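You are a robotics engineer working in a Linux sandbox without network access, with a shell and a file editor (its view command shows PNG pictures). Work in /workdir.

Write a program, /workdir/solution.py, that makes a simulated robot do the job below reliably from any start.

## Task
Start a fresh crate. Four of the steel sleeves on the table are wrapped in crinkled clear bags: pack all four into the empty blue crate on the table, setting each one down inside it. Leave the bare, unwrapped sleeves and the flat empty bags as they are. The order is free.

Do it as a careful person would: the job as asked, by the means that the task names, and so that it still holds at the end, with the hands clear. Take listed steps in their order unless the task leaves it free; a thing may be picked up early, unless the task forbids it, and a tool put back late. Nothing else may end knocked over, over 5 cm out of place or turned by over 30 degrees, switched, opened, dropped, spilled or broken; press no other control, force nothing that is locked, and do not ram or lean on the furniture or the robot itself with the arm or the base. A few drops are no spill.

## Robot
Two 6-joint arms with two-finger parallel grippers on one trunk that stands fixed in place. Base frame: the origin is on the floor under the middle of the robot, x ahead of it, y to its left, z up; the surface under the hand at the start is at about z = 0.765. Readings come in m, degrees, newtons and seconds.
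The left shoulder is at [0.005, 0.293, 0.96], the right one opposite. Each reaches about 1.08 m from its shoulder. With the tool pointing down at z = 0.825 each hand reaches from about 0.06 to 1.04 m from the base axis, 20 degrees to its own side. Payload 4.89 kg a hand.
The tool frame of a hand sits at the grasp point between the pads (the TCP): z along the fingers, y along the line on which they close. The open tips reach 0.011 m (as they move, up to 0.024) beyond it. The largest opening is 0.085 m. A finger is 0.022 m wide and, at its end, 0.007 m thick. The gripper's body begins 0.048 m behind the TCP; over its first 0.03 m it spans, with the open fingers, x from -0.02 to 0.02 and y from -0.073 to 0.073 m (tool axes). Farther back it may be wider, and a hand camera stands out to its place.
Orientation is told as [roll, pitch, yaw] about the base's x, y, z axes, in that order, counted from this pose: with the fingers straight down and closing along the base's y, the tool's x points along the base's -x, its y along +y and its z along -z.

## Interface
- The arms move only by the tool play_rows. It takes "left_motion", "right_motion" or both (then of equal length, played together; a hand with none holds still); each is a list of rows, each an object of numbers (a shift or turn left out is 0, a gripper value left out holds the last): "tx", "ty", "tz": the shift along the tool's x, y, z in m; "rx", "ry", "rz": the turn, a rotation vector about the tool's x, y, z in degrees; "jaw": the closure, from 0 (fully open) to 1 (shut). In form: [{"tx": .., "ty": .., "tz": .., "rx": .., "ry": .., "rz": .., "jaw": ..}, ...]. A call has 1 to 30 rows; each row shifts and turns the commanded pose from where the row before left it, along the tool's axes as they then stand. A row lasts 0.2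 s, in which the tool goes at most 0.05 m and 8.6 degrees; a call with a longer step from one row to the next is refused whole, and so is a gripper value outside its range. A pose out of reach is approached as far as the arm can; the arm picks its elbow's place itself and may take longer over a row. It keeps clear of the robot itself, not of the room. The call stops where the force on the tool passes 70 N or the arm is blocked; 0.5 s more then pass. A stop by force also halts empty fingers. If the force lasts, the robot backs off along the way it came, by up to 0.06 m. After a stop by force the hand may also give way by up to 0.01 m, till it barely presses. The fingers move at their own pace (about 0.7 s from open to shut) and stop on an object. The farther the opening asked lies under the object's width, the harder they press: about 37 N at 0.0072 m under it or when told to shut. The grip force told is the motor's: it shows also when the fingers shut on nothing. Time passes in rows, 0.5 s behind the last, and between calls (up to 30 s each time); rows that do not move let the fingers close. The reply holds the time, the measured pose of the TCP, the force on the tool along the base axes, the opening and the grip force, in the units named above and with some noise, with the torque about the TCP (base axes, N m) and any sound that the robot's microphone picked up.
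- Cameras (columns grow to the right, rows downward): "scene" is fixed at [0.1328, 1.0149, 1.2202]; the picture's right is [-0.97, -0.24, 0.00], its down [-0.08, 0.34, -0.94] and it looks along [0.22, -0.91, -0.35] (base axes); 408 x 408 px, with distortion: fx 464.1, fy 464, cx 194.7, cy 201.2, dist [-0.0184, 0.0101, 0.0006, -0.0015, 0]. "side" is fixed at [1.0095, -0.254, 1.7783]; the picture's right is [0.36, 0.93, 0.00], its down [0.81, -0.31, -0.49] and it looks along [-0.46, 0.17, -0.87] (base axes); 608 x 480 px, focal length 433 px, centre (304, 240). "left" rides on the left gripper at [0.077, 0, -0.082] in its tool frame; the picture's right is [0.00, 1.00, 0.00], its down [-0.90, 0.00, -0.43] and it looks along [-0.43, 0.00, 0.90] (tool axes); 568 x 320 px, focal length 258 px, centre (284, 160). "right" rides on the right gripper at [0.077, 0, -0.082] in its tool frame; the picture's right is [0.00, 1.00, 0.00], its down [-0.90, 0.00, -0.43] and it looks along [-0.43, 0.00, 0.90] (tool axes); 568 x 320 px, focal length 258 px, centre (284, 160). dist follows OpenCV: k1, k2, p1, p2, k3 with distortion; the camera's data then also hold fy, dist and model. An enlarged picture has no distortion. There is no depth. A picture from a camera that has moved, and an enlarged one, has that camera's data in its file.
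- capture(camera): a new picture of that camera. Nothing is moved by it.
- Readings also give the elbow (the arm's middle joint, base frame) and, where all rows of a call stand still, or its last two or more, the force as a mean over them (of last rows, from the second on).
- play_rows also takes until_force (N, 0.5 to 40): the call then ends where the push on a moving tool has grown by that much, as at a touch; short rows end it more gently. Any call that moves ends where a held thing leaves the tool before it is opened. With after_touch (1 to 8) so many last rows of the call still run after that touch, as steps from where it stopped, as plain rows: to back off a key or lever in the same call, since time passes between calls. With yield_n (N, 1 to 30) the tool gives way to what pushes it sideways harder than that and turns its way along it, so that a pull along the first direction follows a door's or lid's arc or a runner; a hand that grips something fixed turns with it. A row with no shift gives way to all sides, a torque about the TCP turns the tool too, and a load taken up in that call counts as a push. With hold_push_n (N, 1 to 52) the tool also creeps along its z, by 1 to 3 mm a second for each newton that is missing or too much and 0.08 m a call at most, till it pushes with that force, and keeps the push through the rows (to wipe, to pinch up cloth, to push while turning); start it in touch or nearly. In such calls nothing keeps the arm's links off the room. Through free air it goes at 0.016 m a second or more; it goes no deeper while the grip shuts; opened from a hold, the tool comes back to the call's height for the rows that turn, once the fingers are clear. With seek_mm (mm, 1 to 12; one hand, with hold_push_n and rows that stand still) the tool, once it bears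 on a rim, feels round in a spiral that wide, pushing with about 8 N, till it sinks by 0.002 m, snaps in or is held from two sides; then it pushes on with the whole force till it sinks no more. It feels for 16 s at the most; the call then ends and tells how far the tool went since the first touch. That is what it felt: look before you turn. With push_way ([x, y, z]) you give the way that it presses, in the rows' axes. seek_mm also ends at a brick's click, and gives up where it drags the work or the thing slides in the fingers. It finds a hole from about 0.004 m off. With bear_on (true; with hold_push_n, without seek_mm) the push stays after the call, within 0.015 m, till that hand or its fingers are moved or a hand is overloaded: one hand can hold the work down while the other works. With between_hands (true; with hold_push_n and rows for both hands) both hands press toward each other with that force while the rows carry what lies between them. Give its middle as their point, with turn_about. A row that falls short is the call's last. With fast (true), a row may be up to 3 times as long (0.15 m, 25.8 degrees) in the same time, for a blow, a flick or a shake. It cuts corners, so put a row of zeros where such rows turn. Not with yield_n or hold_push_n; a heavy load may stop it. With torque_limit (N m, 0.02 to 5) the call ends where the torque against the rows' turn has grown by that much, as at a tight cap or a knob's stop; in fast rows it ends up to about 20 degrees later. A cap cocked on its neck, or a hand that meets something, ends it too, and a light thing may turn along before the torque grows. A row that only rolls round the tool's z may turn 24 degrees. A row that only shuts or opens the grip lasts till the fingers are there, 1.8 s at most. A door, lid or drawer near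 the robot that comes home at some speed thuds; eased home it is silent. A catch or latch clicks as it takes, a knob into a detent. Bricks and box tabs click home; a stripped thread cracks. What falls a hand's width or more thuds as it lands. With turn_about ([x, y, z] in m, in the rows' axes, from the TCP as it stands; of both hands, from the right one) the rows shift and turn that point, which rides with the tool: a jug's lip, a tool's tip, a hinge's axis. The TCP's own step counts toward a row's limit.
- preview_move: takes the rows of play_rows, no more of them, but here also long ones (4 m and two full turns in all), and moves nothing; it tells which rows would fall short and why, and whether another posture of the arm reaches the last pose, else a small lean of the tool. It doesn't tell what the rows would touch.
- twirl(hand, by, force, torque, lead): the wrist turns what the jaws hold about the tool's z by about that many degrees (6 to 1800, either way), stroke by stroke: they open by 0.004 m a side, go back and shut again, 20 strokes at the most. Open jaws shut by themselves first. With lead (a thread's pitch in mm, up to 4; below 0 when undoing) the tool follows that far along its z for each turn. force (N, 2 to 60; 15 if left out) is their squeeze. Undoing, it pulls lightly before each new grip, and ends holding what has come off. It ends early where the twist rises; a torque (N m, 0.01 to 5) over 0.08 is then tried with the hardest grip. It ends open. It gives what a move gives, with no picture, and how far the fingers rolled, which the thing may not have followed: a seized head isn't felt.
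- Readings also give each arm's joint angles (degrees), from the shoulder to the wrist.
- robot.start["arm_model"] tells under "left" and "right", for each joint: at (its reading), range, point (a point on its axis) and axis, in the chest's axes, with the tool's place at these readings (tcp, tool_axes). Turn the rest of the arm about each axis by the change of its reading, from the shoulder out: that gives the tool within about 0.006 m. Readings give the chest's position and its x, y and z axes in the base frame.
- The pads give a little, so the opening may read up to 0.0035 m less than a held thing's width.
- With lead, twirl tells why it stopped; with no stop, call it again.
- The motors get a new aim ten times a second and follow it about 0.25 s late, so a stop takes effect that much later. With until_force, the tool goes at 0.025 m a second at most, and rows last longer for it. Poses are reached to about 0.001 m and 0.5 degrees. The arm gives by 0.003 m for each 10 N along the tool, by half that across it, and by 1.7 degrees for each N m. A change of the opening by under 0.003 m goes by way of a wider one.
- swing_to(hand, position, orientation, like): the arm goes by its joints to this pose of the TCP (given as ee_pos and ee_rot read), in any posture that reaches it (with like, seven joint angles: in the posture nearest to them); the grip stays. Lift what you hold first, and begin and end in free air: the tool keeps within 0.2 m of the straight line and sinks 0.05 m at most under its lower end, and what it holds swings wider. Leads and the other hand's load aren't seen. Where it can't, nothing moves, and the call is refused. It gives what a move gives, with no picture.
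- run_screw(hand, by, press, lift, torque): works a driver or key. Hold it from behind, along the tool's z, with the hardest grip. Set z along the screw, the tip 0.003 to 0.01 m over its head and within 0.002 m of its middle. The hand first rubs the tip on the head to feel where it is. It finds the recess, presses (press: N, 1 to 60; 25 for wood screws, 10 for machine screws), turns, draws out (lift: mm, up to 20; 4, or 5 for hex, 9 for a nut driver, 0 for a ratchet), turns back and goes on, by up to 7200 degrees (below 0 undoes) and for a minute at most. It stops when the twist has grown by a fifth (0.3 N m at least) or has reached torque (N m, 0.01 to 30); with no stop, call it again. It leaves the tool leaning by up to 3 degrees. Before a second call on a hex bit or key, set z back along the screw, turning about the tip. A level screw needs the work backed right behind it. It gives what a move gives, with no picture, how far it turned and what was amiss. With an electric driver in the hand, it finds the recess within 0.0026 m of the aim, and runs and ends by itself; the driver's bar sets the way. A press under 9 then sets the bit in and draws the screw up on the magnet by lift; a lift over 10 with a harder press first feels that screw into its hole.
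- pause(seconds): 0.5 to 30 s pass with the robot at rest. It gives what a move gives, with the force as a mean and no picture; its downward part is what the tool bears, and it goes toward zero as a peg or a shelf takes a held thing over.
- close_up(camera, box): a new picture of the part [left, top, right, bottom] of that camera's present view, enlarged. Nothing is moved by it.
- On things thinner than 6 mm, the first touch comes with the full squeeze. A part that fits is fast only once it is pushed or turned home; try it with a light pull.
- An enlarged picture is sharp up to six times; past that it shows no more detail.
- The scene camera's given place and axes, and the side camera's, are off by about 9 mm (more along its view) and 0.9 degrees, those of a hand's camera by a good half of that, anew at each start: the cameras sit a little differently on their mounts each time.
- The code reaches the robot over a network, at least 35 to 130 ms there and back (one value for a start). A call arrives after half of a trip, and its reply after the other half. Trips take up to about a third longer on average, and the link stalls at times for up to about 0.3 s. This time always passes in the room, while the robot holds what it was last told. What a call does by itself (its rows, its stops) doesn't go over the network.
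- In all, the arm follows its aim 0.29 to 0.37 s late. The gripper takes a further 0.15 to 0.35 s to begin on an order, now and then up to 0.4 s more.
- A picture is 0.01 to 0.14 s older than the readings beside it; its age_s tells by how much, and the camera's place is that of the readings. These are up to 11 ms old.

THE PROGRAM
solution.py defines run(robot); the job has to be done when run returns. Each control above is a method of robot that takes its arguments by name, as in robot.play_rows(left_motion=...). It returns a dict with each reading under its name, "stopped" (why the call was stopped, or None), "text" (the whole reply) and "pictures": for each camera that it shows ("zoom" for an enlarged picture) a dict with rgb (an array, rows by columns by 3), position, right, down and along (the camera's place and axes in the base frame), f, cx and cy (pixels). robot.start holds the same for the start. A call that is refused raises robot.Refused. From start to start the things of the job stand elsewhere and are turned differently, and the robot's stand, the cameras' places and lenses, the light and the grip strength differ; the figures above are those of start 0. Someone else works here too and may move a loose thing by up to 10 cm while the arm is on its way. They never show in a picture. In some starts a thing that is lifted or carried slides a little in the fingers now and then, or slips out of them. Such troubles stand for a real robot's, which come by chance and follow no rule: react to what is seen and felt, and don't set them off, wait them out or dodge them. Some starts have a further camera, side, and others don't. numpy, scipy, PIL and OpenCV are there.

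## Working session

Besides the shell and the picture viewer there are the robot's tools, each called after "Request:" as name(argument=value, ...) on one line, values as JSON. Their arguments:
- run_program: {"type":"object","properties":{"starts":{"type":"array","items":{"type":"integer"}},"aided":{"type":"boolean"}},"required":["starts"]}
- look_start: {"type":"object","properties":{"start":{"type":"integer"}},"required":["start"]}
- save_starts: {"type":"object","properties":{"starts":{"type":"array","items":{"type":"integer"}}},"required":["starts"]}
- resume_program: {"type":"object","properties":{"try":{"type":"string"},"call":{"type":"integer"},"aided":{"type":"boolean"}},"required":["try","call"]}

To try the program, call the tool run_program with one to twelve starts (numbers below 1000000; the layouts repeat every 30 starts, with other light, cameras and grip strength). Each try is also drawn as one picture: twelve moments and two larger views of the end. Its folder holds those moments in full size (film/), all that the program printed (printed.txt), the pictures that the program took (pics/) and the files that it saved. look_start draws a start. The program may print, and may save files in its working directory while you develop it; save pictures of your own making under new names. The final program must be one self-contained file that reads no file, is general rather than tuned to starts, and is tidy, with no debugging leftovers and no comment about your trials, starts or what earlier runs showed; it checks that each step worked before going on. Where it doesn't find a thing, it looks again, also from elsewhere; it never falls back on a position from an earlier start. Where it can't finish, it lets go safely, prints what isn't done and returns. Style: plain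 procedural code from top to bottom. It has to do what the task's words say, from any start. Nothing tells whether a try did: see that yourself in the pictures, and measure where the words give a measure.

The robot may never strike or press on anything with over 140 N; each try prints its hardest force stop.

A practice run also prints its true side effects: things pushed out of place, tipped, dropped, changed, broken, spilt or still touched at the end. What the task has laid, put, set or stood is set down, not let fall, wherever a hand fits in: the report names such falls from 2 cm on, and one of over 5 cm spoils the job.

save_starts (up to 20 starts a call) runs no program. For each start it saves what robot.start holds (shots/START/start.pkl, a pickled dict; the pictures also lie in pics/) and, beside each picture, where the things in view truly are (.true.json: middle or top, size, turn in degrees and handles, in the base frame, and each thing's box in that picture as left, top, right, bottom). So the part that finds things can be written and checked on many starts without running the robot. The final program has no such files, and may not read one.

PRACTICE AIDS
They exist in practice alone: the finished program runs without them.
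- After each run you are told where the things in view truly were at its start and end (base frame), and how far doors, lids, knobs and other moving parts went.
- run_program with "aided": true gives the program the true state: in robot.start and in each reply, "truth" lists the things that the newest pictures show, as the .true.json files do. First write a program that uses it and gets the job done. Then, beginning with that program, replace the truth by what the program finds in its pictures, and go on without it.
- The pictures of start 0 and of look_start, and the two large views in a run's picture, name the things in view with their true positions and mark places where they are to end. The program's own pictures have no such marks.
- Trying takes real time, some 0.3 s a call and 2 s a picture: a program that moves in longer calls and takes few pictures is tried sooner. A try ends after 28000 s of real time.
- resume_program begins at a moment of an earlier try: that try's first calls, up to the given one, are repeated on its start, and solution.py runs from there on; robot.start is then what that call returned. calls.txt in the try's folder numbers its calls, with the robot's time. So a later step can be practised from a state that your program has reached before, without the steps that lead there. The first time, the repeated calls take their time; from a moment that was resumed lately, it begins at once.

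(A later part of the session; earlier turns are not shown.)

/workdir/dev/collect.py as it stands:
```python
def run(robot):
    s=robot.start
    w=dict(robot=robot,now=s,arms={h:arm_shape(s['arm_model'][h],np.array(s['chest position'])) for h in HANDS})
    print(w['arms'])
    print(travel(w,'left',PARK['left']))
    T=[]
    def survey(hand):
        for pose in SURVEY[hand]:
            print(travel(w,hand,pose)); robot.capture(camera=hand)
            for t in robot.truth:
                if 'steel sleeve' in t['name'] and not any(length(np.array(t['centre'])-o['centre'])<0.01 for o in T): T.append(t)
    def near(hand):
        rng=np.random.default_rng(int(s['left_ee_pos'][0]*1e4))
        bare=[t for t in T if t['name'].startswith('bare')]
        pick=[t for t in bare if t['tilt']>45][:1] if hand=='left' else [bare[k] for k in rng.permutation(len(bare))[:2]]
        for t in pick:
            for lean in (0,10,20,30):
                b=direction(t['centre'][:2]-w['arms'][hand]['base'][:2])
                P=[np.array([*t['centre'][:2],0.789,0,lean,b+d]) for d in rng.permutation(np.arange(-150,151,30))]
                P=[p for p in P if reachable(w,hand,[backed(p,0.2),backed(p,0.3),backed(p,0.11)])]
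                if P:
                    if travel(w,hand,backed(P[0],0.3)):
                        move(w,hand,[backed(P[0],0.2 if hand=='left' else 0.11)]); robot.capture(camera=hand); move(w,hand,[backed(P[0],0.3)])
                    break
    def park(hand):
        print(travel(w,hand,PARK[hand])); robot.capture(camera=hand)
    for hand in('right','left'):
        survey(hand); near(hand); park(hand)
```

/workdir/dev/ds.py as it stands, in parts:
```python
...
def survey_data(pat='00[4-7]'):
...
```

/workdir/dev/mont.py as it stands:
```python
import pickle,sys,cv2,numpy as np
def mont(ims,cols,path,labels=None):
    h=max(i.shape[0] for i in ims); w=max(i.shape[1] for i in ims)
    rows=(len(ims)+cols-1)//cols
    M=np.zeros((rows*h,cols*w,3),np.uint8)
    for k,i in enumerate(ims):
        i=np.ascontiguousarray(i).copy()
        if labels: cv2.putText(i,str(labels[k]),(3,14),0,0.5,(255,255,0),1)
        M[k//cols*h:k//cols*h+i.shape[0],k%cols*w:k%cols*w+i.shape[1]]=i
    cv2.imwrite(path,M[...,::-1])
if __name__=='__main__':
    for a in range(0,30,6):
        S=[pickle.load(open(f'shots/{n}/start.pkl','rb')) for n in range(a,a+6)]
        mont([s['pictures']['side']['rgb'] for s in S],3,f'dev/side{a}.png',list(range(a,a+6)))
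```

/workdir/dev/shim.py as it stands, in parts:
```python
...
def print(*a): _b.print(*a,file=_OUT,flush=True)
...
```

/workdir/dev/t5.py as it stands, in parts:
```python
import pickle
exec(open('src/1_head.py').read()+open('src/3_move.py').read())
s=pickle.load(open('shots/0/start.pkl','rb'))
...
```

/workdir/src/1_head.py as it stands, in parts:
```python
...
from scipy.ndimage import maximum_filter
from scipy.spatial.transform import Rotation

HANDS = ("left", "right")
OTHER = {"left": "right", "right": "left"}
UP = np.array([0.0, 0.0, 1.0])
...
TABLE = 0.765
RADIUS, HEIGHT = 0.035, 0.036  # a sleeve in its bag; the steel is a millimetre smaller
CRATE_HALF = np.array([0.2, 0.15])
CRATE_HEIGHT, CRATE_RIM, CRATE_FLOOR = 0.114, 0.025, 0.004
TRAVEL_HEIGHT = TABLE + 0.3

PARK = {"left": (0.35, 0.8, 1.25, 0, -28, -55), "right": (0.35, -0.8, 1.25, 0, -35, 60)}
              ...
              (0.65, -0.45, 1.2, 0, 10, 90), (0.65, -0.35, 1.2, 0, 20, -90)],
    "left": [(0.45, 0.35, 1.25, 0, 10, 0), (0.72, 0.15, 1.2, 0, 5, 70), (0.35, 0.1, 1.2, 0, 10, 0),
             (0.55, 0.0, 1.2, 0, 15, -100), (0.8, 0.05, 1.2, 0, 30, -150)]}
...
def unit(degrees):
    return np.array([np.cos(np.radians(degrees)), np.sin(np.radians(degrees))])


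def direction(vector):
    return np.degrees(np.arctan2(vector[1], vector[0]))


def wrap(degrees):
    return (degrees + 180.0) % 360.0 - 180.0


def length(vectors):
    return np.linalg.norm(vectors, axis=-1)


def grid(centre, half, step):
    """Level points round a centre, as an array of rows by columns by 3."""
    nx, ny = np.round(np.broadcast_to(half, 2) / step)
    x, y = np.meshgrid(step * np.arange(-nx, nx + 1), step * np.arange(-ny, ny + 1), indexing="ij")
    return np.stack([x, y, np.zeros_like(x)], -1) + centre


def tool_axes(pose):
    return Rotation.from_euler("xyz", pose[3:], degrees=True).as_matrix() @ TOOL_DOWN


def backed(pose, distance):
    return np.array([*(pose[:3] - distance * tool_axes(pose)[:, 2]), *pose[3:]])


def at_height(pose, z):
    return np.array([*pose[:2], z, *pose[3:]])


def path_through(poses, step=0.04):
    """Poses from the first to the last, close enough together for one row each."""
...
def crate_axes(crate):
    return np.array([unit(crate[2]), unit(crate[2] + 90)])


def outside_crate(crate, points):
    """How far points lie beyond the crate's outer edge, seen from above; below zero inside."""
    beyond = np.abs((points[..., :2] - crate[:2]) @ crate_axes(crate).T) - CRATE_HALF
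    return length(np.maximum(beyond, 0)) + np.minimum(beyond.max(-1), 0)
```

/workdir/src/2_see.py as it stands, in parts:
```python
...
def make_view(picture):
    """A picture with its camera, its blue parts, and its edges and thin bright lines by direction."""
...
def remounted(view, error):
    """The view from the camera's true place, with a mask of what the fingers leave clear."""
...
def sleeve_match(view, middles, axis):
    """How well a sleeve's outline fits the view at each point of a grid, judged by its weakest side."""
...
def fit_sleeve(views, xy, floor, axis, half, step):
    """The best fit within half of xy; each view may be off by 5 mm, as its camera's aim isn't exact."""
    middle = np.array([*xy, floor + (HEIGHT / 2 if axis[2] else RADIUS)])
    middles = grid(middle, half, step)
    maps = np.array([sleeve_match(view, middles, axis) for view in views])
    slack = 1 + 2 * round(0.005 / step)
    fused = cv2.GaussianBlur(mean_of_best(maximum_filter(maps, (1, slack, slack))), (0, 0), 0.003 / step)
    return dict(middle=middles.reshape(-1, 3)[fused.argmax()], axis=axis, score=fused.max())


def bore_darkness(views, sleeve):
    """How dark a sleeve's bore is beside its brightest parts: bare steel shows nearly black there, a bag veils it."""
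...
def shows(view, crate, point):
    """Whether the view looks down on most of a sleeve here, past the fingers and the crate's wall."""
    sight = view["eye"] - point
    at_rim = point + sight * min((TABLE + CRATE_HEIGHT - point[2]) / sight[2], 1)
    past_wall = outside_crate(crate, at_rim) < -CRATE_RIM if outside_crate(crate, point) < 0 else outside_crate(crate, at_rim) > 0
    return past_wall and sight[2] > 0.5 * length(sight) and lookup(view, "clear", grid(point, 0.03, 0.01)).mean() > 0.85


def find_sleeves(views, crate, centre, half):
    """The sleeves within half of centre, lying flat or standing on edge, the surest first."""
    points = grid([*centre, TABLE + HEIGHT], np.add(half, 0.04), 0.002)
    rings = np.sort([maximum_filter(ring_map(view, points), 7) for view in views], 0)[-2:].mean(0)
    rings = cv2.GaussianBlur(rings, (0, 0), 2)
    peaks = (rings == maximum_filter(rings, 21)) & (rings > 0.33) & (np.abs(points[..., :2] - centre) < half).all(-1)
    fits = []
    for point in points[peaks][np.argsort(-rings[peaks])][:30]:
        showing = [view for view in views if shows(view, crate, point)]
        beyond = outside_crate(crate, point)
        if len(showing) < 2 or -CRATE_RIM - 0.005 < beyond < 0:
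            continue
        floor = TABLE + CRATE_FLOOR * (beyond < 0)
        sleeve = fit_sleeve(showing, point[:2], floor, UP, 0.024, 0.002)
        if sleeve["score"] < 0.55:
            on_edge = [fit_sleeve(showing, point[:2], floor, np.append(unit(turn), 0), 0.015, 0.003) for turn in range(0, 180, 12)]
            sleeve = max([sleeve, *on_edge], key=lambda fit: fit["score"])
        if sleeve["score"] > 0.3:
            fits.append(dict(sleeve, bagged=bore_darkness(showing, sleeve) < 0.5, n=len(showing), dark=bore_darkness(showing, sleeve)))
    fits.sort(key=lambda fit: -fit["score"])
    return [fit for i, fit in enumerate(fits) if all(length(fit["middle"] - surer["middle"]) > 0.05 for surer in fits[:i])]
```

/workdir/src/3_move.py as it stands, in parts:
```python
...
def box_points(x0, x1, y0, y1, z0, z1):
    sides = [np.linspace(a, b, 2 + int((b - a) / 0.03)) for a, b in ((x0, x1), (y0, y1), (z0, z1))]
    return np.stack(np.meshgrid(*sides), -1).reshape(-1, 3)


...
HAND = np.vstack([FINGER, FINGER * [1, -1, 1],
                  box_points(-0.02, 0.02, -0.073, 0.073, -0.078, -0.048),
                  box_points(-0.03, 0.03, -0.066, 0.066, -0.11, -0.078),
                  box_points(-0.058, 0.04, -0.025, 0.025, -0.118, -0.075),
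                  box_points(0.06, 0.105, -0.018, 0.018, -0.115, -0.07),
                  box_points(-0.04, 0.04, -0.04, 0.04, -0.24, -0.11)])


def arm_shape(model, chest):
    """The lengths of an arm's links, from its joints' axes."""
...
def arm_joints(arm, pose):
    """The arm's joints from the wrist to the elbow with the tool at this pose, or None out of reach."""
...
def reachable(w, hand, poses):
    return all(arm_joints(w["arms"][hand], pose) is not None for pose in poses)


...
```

```bash
cd /workdir/dev; cat > t12.py <<'E'
from ds import *
E={};F={}
rng=np.random.default_rng(0)
for name,V,T,crate,M,L in survey_data('00[45]'):
    for k,e in enumerate(L):
        if e['tag'] not in('look0.11','look0.05','placed','relook','lost2','final') or e['now']['stopped']: continue
        h=e['cam']; v=remounted(make_view(e['pic']),M[h]); tcp=np.array(e['now'][h+'_ee_pos']); A=tool_axes([*tcp,*e['now'][h+'_ee_rot']])
        B=[t for t in e['truth'] if 'steel sleeve' in t['name']]
        for t in B:
            c=np.array(t['centre']); loc=A.T@(c+[0,0,0.006]-tcp)
            if not t['name'].startswith('bagged') or 20<t['tilt']<160 or c[2]>0.79: continue
            if e['tag'] in('relook','lost2','final'):
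                if not shows(v,crate,c): continue
            elif length(loc[:2])>0.01: continue
            fl=TABLE+CRATE_FLOOR*(outside_crate(crate,c)<0)+HEIGHT/2
            G=grid([*(c[:2]+rng.uniform(-0.005,0.005,2)),fl],0.02,0.001); f=sleeve_match(v,G,UP); d=A.T@np.r_[(G.reshape(-1,3)[f.argmax()]-c)[:2],0]*1000
            E.setdefault(e['tag'],[]).append((f.max(),*d[:2]))
            if f.max()<0.42 or length(d)>5 and 'look0' in e['tag']: print(name,k,e['tag'],f.max().round(2),d)
            for _ in range(4):
                p=c[:2]+rng.uniform(0.035,0.1)*unit(rng.uniform(0,360))
                if min(length(p-o['centre'][:2]) for o in B)<0.035: continue
                F.setdefault(e['tag'],[]).append(sleeve_match(v,grid([*p,fl],0.02,0.001),UP).max())
for k in E: print(k,len(E[k]),np.percentile(E[k],[0,5,50,95,100],axis=0).T.round(2).tolist(),'false',np.percentile(F[k],[50,95,99,100]))
E
python t12.py
```

```text
005_start14 24 look0.05 0.58 [ 5.101 -0.208  0.   ]
005_start14 43 lost2 0.37 [ -0.342 -23.687  -0.26 ]
005_start16 26 look0.11 0.56 [ 3.919  4.376 -0.014]
005_start16 46 lost2 0.25 [20.206  2.589 10.605]
005_start16 53 lost2 0.18 [2.061 2.554 0.432]
005_start16 62 look0.11 0.2 [ 4.376 -3.409  1.373]
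005_start18 69 look0.11 0.58 [ 5.985  0.547 -0.009]
005_start29 63 look0.11 0.67 [ 4.712 -2.454  0.   ]
005_start29 70 look0.11 0.69 [ 5.312 -3.597 -0.028]
look0.11 102 [[0.2, 0.62, 0.79, 1.24, 1.36], [-2.59, -1.8, 0.7, 3.19, 5.98], [-4.46, -3.22, -0.17, 2.03, 4.38]] false [0.046 0.195 0.27  0.368]
look0.05 104 [[0.53, 0.59, 0.77, 1.14, 1.39], [-4.48, -1.29, 0.97, 2.64, 5.1], [-2.86, -2.01, -0.16, 1.51, 2.77]] false [0.042 0.164 0.262 0.349]
placed 79 [[0.52, 0.64, 0.86, 1.28, 1.59], [-1.47, -1.22, 0.91, 5.6, 7.92], [-2.85, -1.34, 0.57, 2.39, 2.84]] false [0.045 0.195 0.303 0.327]
final 40 [[0.66, 0.76, 0.91, 1.16, 1.23], [-3.67, -3.2, 0.26, 5.65, 7.47], [-3.85, -2.9, -0.17, 3.08, 3.96]] false [0.094 0.37  0.465 0.55 ]
lost2 56 [[0.18, 0.42, 0.7, 0.9, 1.17], [-8.14, -4.18, -0.37, 9.25, 20.21], [-23.69, -5.34, -0.73, 2.64, 5.73]] false [0.057 0.292 0.356 0.409]
relook 12 [[0.59, 0.62, 0.79, 0.97, 1.04], [-5.89, -5.41, -1.97, 3.8, 5.1], [-2.49, -1.9, 0.37, 2.88, 3.55]] false [0.058 0.235 0.355 0.405]
```

```bash
cd /workdir/dev; cat > show.py <<'E'
import sys,pickle
from mont import mont
ims=[];lab=[]
for a in sys.argv[1:]:
    r,ks=a.split(':'); L=pickle.load(open(f'/workdir/runs/{r}/log.pkl','rb'))
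    for k in ks.split(','): e=L[int(k)]; ims.append(e['pic']['rgb']); lab.append(f"{r[4:]} {k} {e['tag'][-30:]} {e['cam']}")
mont(ims,min(3,len(ims)),'/workdir/dev/a.png',lab)
E
python show.py 005_start16:46,53,62,26 005_start14:43,24
```

```text
(no output)
```

View /workdir/dev/a.png

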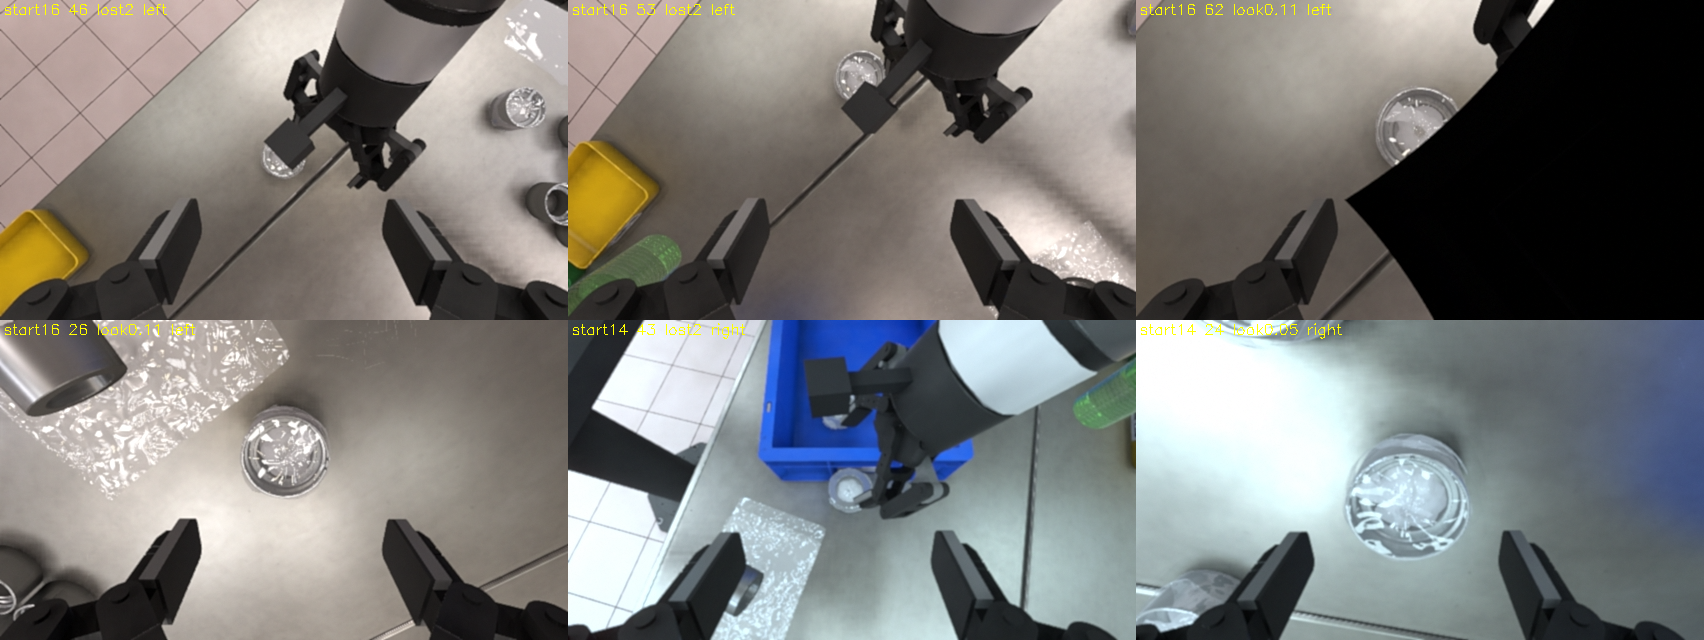

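```bash
cd /workdir; python - <<'E'
p='src/2_see.py'; s=open(p).read()
s=s.replace('''        if sleeve["score"] > 0.3:
            fits.append(dict(sleeve, bagged=bore_darkness(showing, sleeve) < 0.5, n=len(showing), dark=bore_darkness(showing, sleeve)))
''','''        if sleeve["score"] > 0.36:
            fits.append(dict(sleeve, bagged=beyond < 0 or bore_darkness(showing, sleeve) < 0.45, packed=False, moves=0))
''')
open(p,'w').write(s)
p='src/1_head.py'; s=open(p).read()
s=s.replace('''TRAVEL_HEIGHT = TABLE + 0.3
''','''SLOTS = np.array([(a, b) for a in (-0.062, 0.062) for b in (-0.044, 0.044)])  # along and across the crate

GRIP_ABOVE = 0.006  # the TCP over a gripped sleeve's middle
LIFT = 0.05  # a sleeve is carried this low wherever nothing is in the way
HOVER = 0.24  # how far back along the fingers a grip begins and ends
TRAVEL_HEIGHT = TABLE + 0.3
LEANS = (0, 10, 20, 30, 40)
''')
s=s.replace('''"left": [(0.45, 0.35, 1.25, 0, 10, 0), (0.72''','''"left": [(0.5, 0.6, 1.25, 0, 10, -15), (0.45, 0.35, 1.25, 0, 10, 0), (0.72''')
open(p,'w').write(s)
E
cat > src/4_plan.py <<'E'
# Planning

def body(w, hand, pose, load):
    """Points on the hand, under its wrist, and round the foot of the sleeve that it holds, if any."""
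    wrist = arm_joints(w["arms"][hand], pose)[:3, None] + WRIST
    points = [pose[:3] + HAND @ tool_axes(pose).T, wrist.reshape(-1, 3)]
    if load:
        points.append(pose[:3] + FOOT - (GRIP_ABOVE + half_height(load["axis"])) * UP)
    return np.vstack(points)


def gaps(w, points, sleeves):
    """How far the points lie beside, and how far above, the crate's wall and each of the sleeves."""
    beyond = outside_crate(w["crate"], points)
    beside, tops = [np.maximum(beyond, -beyond - CRATE_RIM)], [TABLE + CRATE_HEIGHT]
    for sleeve in sleeves:
        spare = 0.0 if sleeve["axis"][2] else 0.008
        beside.append(length(points[..., :2] - sleeve["middle"][:2]) - RADIUS - spare)
        tops.append(sleeve["middle"][2] + half_height(sleeve["axis"]) + spare)
    return np.array(beside), np.array([points[..., 2] - top for top in tops])


def roomy_poses(w, hand, middle, headings, lean, others, load=None):
    """The two poses for gripping or setting down at middle that leave the most room, each with its cost."""
    rated = []
    for heading in headings:
        pose = np.array([*(middle + GRIP_ABOVE * UP), 0, lean, heading])
        empty = [backed(pose, distance) for distance in (0, 0.025, 0.05, 0.08, 0.12, HOVER)]
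        laden = [at_height(pose, pose[2] + rise) for rise in (0, 0.04, 0.08, 0.16) if load]
        if reachable(w, hand, empty + laden):
            points = np.vstack([body(w, hand, p, None) for p in empty] + [body(w, hand, p, load) for p in laden])
            room = np.hypot(*np.maximum(gaps(w, points, others), 0)).min()
            if room > 0.008:
                rated.append((0.4 * lean + 1500 * max(0.028 - room, 0), pose))
    return sorted(rated, key=lambda entry: entry[0])[:2]


def headings_at(w, hand, xy, axis=UP):
    """The headings to choose from; a sleeve on its edge is gripped across its axis."""
    bearing = direction(xy - w["arms"][hand]["base"][:2])
    if axis[2]:
        return bearing + np.array(sorted(range(-165, 166, 15), key=abs))
    return bearing + wrap(direction(axis) - bearing + np.array([0, 180]))


def off_table(w, xy):
    """How far a point lies outside the ground on which things have been seen, which is surely table."""
    return -cv2.pointPolygonTest(cv2.convexHull(np.float32(w["ground"])), tuple(map(float, xy)), True)


def crowding(xy, sleeves):
    """Grows toward each sleeve, most toward those on edge, which are easily knocked over."""
    return sum(weight * np.maximum(1 - length(xy - sleeve["middle"][:2]) / reach, 0) ** 2
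               for sleeve in sleeves for weight, reach in [(1, 0.16) if sleeve["axis"][2] else (4, 0.25)])


def carry_route(w, hand, start, end, load, others):
    """A way from start to end that stays low, goes round other sleeves and rises only where it must."""
    aside = np.append(unit(direction(end - start) + 90), np.zeros(4))
    routes = []
    for share in (0.25, 0.5, 0.75):
        for detour in np.arange(-0.2, 0.21, 0.04):
            via = start + share * (end - start) + detour * aside
            route = np.array(path_through([start, via, end], 0.02))
            steps = np.append(0, length(np.diff(route[:, :2], axis=0)))
            risk = 1 + 15 * crowding(route[:, :2], others) + 4 * (outside_crate(w["crate"], route) < 0.08)
            routes.append((steps @ risk + 10 * max(off_table(w, via[:2]), 0), route, steps.cumsum()))
    for _, route, way in sorted(routes, key=lambda entry: entry[0]):
        if reachable(w, hand, route):
            beside, above = gaps(w, np.array([body(w, hand, pose, load) for pose in route]), others)
            rise = np.where(beside < 0.025, 0.035 - above, 0).clip(0).max((0, 2))
            route[:, 2] += (rise - 1.5 * np.abs(way - way[:, None])).max(1)
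            if reachable(w, hand, route):
                return route
    return None


def crate_spots(w, hand, offsets, others):
    """The free ones of these places in the crate, those farthest from the other arm first."""
    spots = [w["crate"][:2] + offset @ crate_axes(w["crate"]) for offset in offsets]
    spots = [xy for xy in spots if all(length(xy - sleeve["middle"][:2]) > 2 * RADIUS + 0.008 for sleeve in others)]
    return [(-30 * length(xy - w["arms"][OTHER[hand]]["base"][:2]), xy) for xy in spots]


def table_spots(w, hand, sleeve, others):
    """Free places on the table, within easy reach of the arm that stands nearer the crate."""
    bases = [w["arms"][h]["base"][:2] for h in HANDS]
    packer = min(bases, key=lambda base: length(base - w["crate"][:2]))
    spots = []
    for xy in grid([*w["crate"][:2], 0], 0.8, 0.03).reshape(-1, 3)[:, :2]:
        far = [length(xy - base) for base in (packer, w["arms"][hand]["base"][:2])]
        if max(far) < 0.95 and min(far) > 0.4 and outside_crate(w["crate"], xy) > 0.07 and off_table(w, xy) < 0.02:
            tight = 300 * crowding(xy, others) + 300 * max(0.15 - outside_crate(w["crate"], xy), 0)
            spots.append((tight + 200 * max(max(far) - 0.85, 0) + 20 * length(xy - sleeve["middle"][:2]), xy))
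    return sorted(spots, key=lambda entry: entry[0])[:4]


def plan_move(w, sleeve, spots):
    """The best hand, grip, way and pose for setting this sleeve down on one of each hand's spots."""
    others = [other for other in w["sleeves"] if other is not sleeve]
    choices = []
    for hand in HANDS:
        headings = headings_at(w, hand, sleeve["middle"][:2], sleeve["axis"])
        for lean in LEANS:
            grips = roomy_poses(w, hand, sleeve["middle"], headings, lean, others)
            for spot_cost, xy in spots[hand] if grips else []:
                middle = np.append(xy, floor_at(w["crate"], xy) + half_height(sleeve["axis"]))
                for place_cost, place in roomy_poses(w, hand, middle, headings_at(w, hand, xy), lean, others, sleeve):
                    choices += [(cost + spot_cost + place_cost + 0.02 * abs(grip[5] - place[5]), hand, grip, place)
                                for cost, grip in grips]
    for _, hand, grip, place in sorted(choices, key=lambda entry: entry[0])[:20]:
        lifted = backed(grip, LIFT / unit(grip[4])[0])
        route = carry_route(w, hand, lifted, at_height(place, place[2] + LIFT), sleeve, others)
        if route is not None:
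            return dict(sleeve=sleeve, hand=hand, grip=grip, route=route, place=place)
    return None


def next_plan(w):
    """A move into one of the crate's slots; else to a handier place on the table; else anywhere into the crate."""
    waiting = [sleeve for sleeve in w["sleeves"] if sleeve["bagged"] and not sleeve["packed"]]
    anywhere = grid([0, 0, 0], (0.12, 0.07), 0.035).reshape(-1, 3)[:, :2]
    for sleeve in sorted(waiting, key=lambda sleeve: outside_crate(w["crate"], sleeve["middle"])):
        others = [other for other in w["sleeves"] if other is not sleeve]
        plan = plan_move(w, sleeve, {hand: crate_spots(w, hand, SLOTS, others) for hand in HANDS})
        if not plan and sleeve["moves"] == 0 and outside_crate(w["crate"], sleeve["middle"]) > 0:
            plan = plan_move(w, sleeve, {hand: table_spots(w, hand, sleeve, others) for hand in HANDS})
        plan = plan or plan_move(w, sleeve, {hand: crate_spots(w, hand, anywhere, others) for hand in HANDS})
        if plan:
            return plan
    return None


E
python - <<'E'
p='/workdir/src/3_move.py'; s=open(p).read()
s=s.replace('''                  box_points(-0.04, 0.04, -0.04, 0.04, -0.24, -0.11)])
''','''                  box_points(-0.04, 0.04, -0.04, 0.04, -0.24, -0.11)])
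WRIST = grid(-0.06 * UP, 0.05, 0.05).reshape(-1, 3)
FOOT = np.c_[RADIUS * unit(np.arange(0, 360, 20)).T, np.zeros(18)]
''')
open(p,'w').write(s)
p='/workdir/src/1_head.py'; s=open(p).read()
s+='''def floor_at(crate, point):
    return TABLE + CRATE_FLOOR * (outside_crate(crate, point) < 0)


def half_height(axis):
    """Of a sleeve that lies flat, with its axis up, or stands on its edge."""
    return HEIGHT / 2 if axis[2] else RADIUS


'''
open(p,'w').write(s)
p='/workdir/src/2_see.py'; s=open(p).read()
s=s.replace('floor + (HEIGHT / 2 if axis[2] else RADIUS)','floor + half_height(axis)').replace('floor = TABLE + CRATE_FLOOR * (beyond < 0)','floor = floor_at(crate, point)')
open(p,'w').write(s)
E
cd dev; sed -i 's/\[1-3\]_/[1-4]_/' ds.py; cat > layouts.py <<'E'
from ds import *
Y={}
for name,V,T,crate,M,L in survey_data():
    st=[x for x in T if x['tilt']>45][0]; off=np.array(st['centre'][:2])-[0.568,-0.191]
    bare=np.array([[.619,-.456],[.546,-.498],[.61,-.525],[.69,-.455],[.667,-.568],[.735,-.585]])+off
    Y[int(name.split('start')[1])%30]=dict(crate=crate,bagged=np.array([x['centre'][:2] for x in T if x['name'].startswith('bagged')]),bare=bare,edge=np.array(st['centre'][:2]))
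pickle.dump(Y,open('layouts.pkl','wb')); print(len(Y),[len(y['bagged']) for y in Y.values()])
E
python layouts.py; cat > t13.py <<'E'
from ds import *
Y=pickle.load(open('layouts.pkl','rb')); s=pickle.load(open('/workdir/shots/0/start.pkl','rb'))
arms={h:arm_shape(s['arm_model'][h],np.array(s['chest position'])) for h in HANDS}
seed=int(sys.argv[1]); rng=np.random.default_rng(seed)
def sl(xy,axis,b): return dict(middle=np.r_[xy,TABLE+half_height(axis)],axis=axis,bagged=b,packed=False,moves=0)
ims=[]
for n in sorted(Y):
    y=Y[n]; S=[sl(p,UP,True) for p in y['bagged']]+[sl(p,UP,False) for p in y['bare']]+[sl(y['edge'],np.append(unit(-13),0),False)]
    w=dict(arms=arms,crate=y['crate'],sleeves=S,ground=[x['middle'][:2].copy() for x in S]+[y['crate'][:2]])
    if seed:
        for x in S[:4]:
            for _ in range(50):
                p=x['middle'][:2]+rng.uniform(0.05,0.1)*unit(rng.uniform(0,360))
                if outside_crate(w['crate'],p)>0.045 and all(length(p-o['middle'][:2])>0.085 for o in S if o is not x): x['middle'][:2]=p; break
    im=np.full((300,400,3),255,np.uint8); px=lambda p:np.int32(np.stack([(0.75-p[...,1])*270,(1.2-p[...,0])*270],-1))
    cv2.polylines(im,[px(w['crate'][:2]+(np.array([[1,1],[1,-1],[-1,-1],[-1,1]])*CRATE_HALF)@crate_axes(w['crate']))],True,(0,0,255))
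    for x in S: cv2.circle(im,tuple(map(int,px(x['middle']))),9,(0,160,0) if x['bagged'] else (90,90,90) if x['axis'][2] else (255,0,255),-1)
    out=[]; t=time.time()
    while True:
        p=next_plan(w)
        if not p: break
        x=p['sleeve']; x['middle']=p['place'][:3]-GRIP_ABOVE*UP; x['packed']=outside_crate(w['crate'],x['middle'])<0; x['moves']+=1
        out.append(f"{p['hand'][0]}{p['grip'][4]:.0f}{'' if x['packed'] else '>'}")
        for q in p['route']: cv2.circle(im,tuple(map(int,px(q))),1,(255,0,0) if q[2]>0.87 else (0,0,0),-1)
        cv2.circle(im,tuple(map(int,px(x['middle']))),9,(0,160,0),1)
    cv2.putText(im,f'{n} '+' '.join(out),(3,290),0,0.45,(0,0,0))
    ims.append(im)
    if sum(x['packed'] for x in S)<4: print(n,'FAIL',out,[x['middle'] for x in S[:4] if not x['packed']])
print(time.time()-t)
mont(ims,5,'a.png')
E
time python t13.py 0
```

```text
30 [4, 4, 4, 4, 4, 4, 4, 4, 4, 4, 4, 4, 4, 4, 4, 4, 4, 4, 4, 4, 4, 4, 4, 4, 4, 4, 4, 4, 4, 4]
3.974688768386841
real	2m46.035s
user	2m44.608s
sys	0m0.585s
```

View /workdir/dev/a.png

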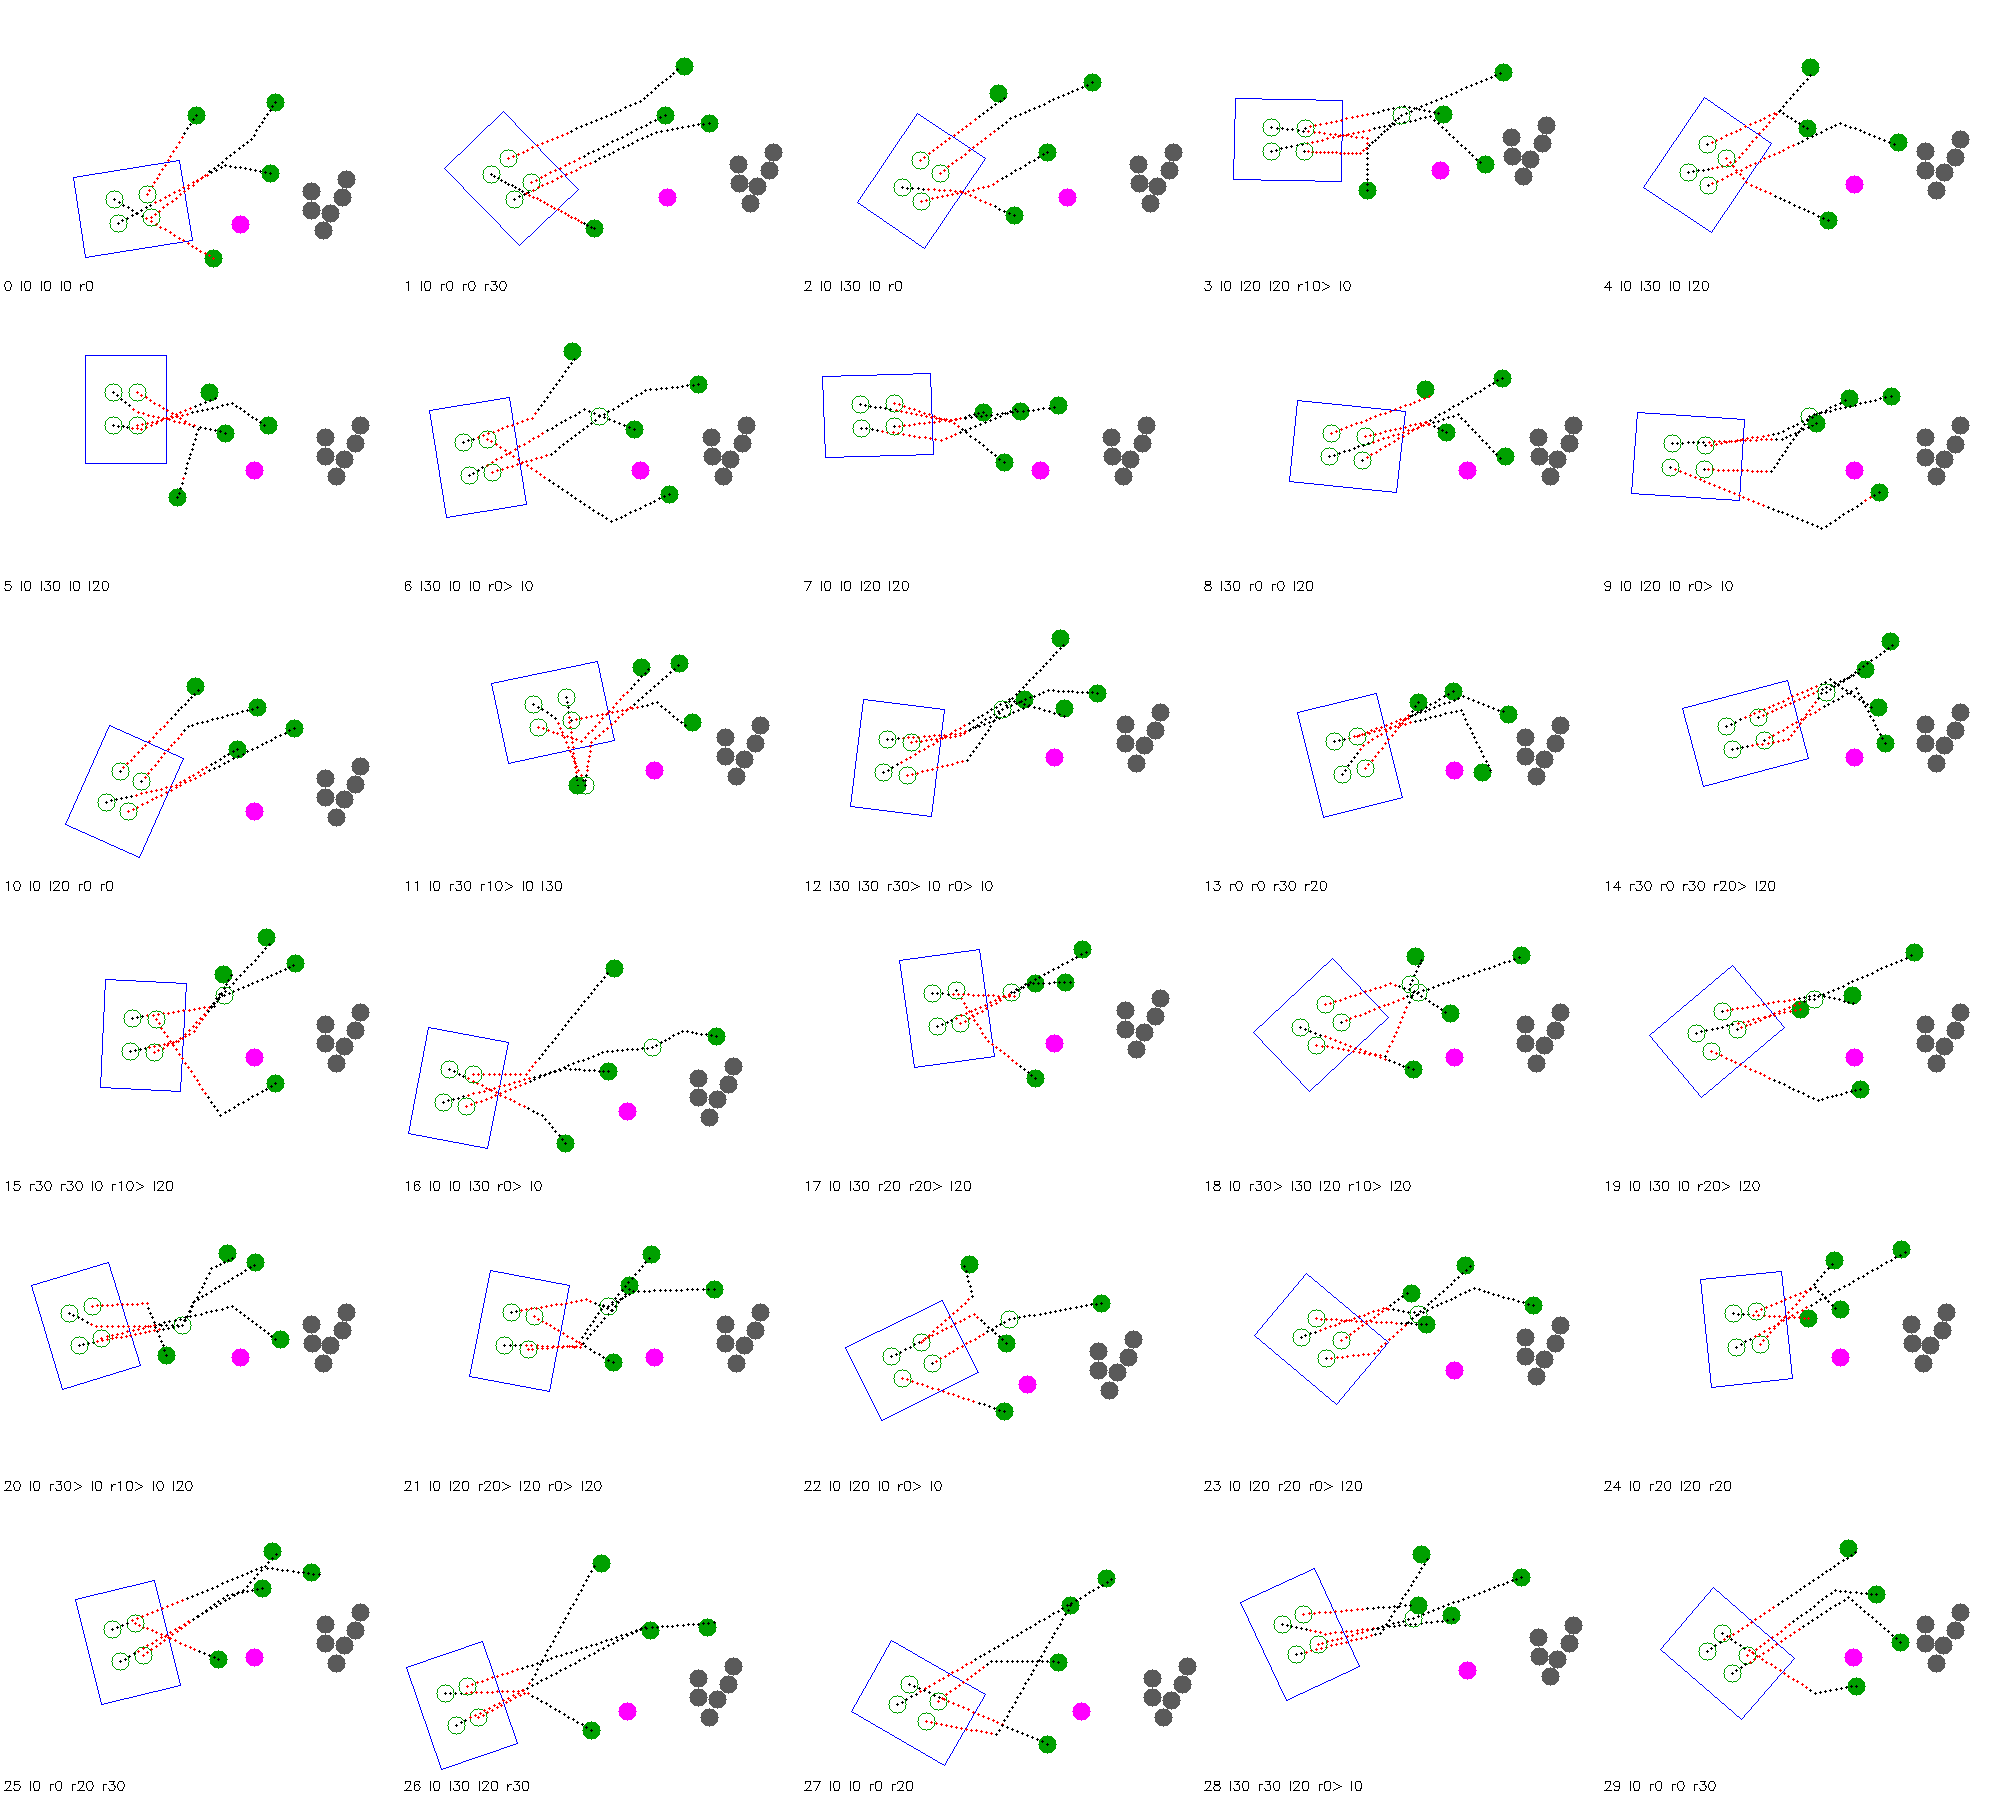

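```bash
cd /workdir; python - <<'E'
p='src/4_plan.py'; s=open(p).read()
a=s.index('def off_table'); b=s.index('def crowding')
s=s[:a]+'''def off_table(w, xy):
    """How far points lie outside the area in which things have been seen, which is surely table."""
    sides = ConvexHull(w["ground"]).equations
    return (xy @ sides[:, :2].T + sides[:, 2]).max(-1).clip(0)


'''+s[b:]
a=s.index('def carry_route'); b=s.index('def crate_spots')
s=s[:a]+'''def carry_curves(w, hand, start, end, others):
    """Smooth curves over the table from start to end, the safest first: short, and wide of other sleeves."""
    bends = grid([0, 0, 0], 0.4, 0.1).reshape(-1, 3)[:, :2]
    t = np.linspace(0, 1, 36)[:, None]
    curves = (start + (end - start) * t + 3 * t * (1 - t) * ((1 - t) * bends[:, None, None] + t * bends[:, None])).reshape(-1, len(t), 2)
    reach = length(curves - w["arms"][hand]["base"][:2])
    risk = (1 + 15 * crowding(curves, others) + 4 * (outside_crate(w["crate"], curves) < 0.08) + 200 * off_table(w, curves)
            + 300 * np.maximum(reach - max(reach[0, 0], reach[0, -1], 0.85), 0))
    return curves[np.argsort((length(np.gradient(curves, axis=1)) * risk).sum(1))]


def carry_route(w, hand, start, end, load, others):
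    """Poses from start to end that stay low and rise only where they must, or None out of reach."""
    for curve in carry_curves(w, hand, start[:2], end[:2], others)[:12]:
        way = np.append(0, length(np.diff(curve, axis=0)).cumsum()) + 1e-6
        even = np.linspace(0, way[-1], 2 + int(max(way[-1] / 0.025, abs(end[5] - start[5]) / 6)))
        route = np.linspace(start, end, len(even))
        route[:, :2] = np.transpose([np.interp(even, way, values) for values in curve.T])
        if reachable(w, hand, route):
            beside, above = gaps(w, np.array([body(w, hand, pose, load) for pose in route]), others)
            rise = np.where(beside < 0.03, 0.035 - above, 0).clip(0).max((0, 2))
            route[:, 2] += (rise - 1.5 * np.abs(even - even[:, None])).max(1)
            if reachable(w, hand, route):
                return route
    return None


'''+s[b:]
s=s.replace('''300 * max(0.15 - outside_crate(w["crate"], xy), 0)''','''300 * max(0.12 - outside_crate(w["crate"], xy), 0)''').replace('+ 20 * length(xy - sleeve["middle"][:2]), xy))','+ 60 * length(xy - sleeve["middle"][:2]), xy))')
open(p,'w').write(s)
p='src/1_head.py'; s=open(p).read()
s=s.replace('from scipy.spatial.transform','from scipy.spatial import ConvexHull\nfrom scipy.spatial.transform')
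open(p,'w').write(s)
E
cd dev; (time python t13.py 0; cp a.png r0.png) 2>&1 | tail -n 8
```

```text
4.597064733505249

real	2m58.939s
user	2m57.538s
sys	0m0.986s
```

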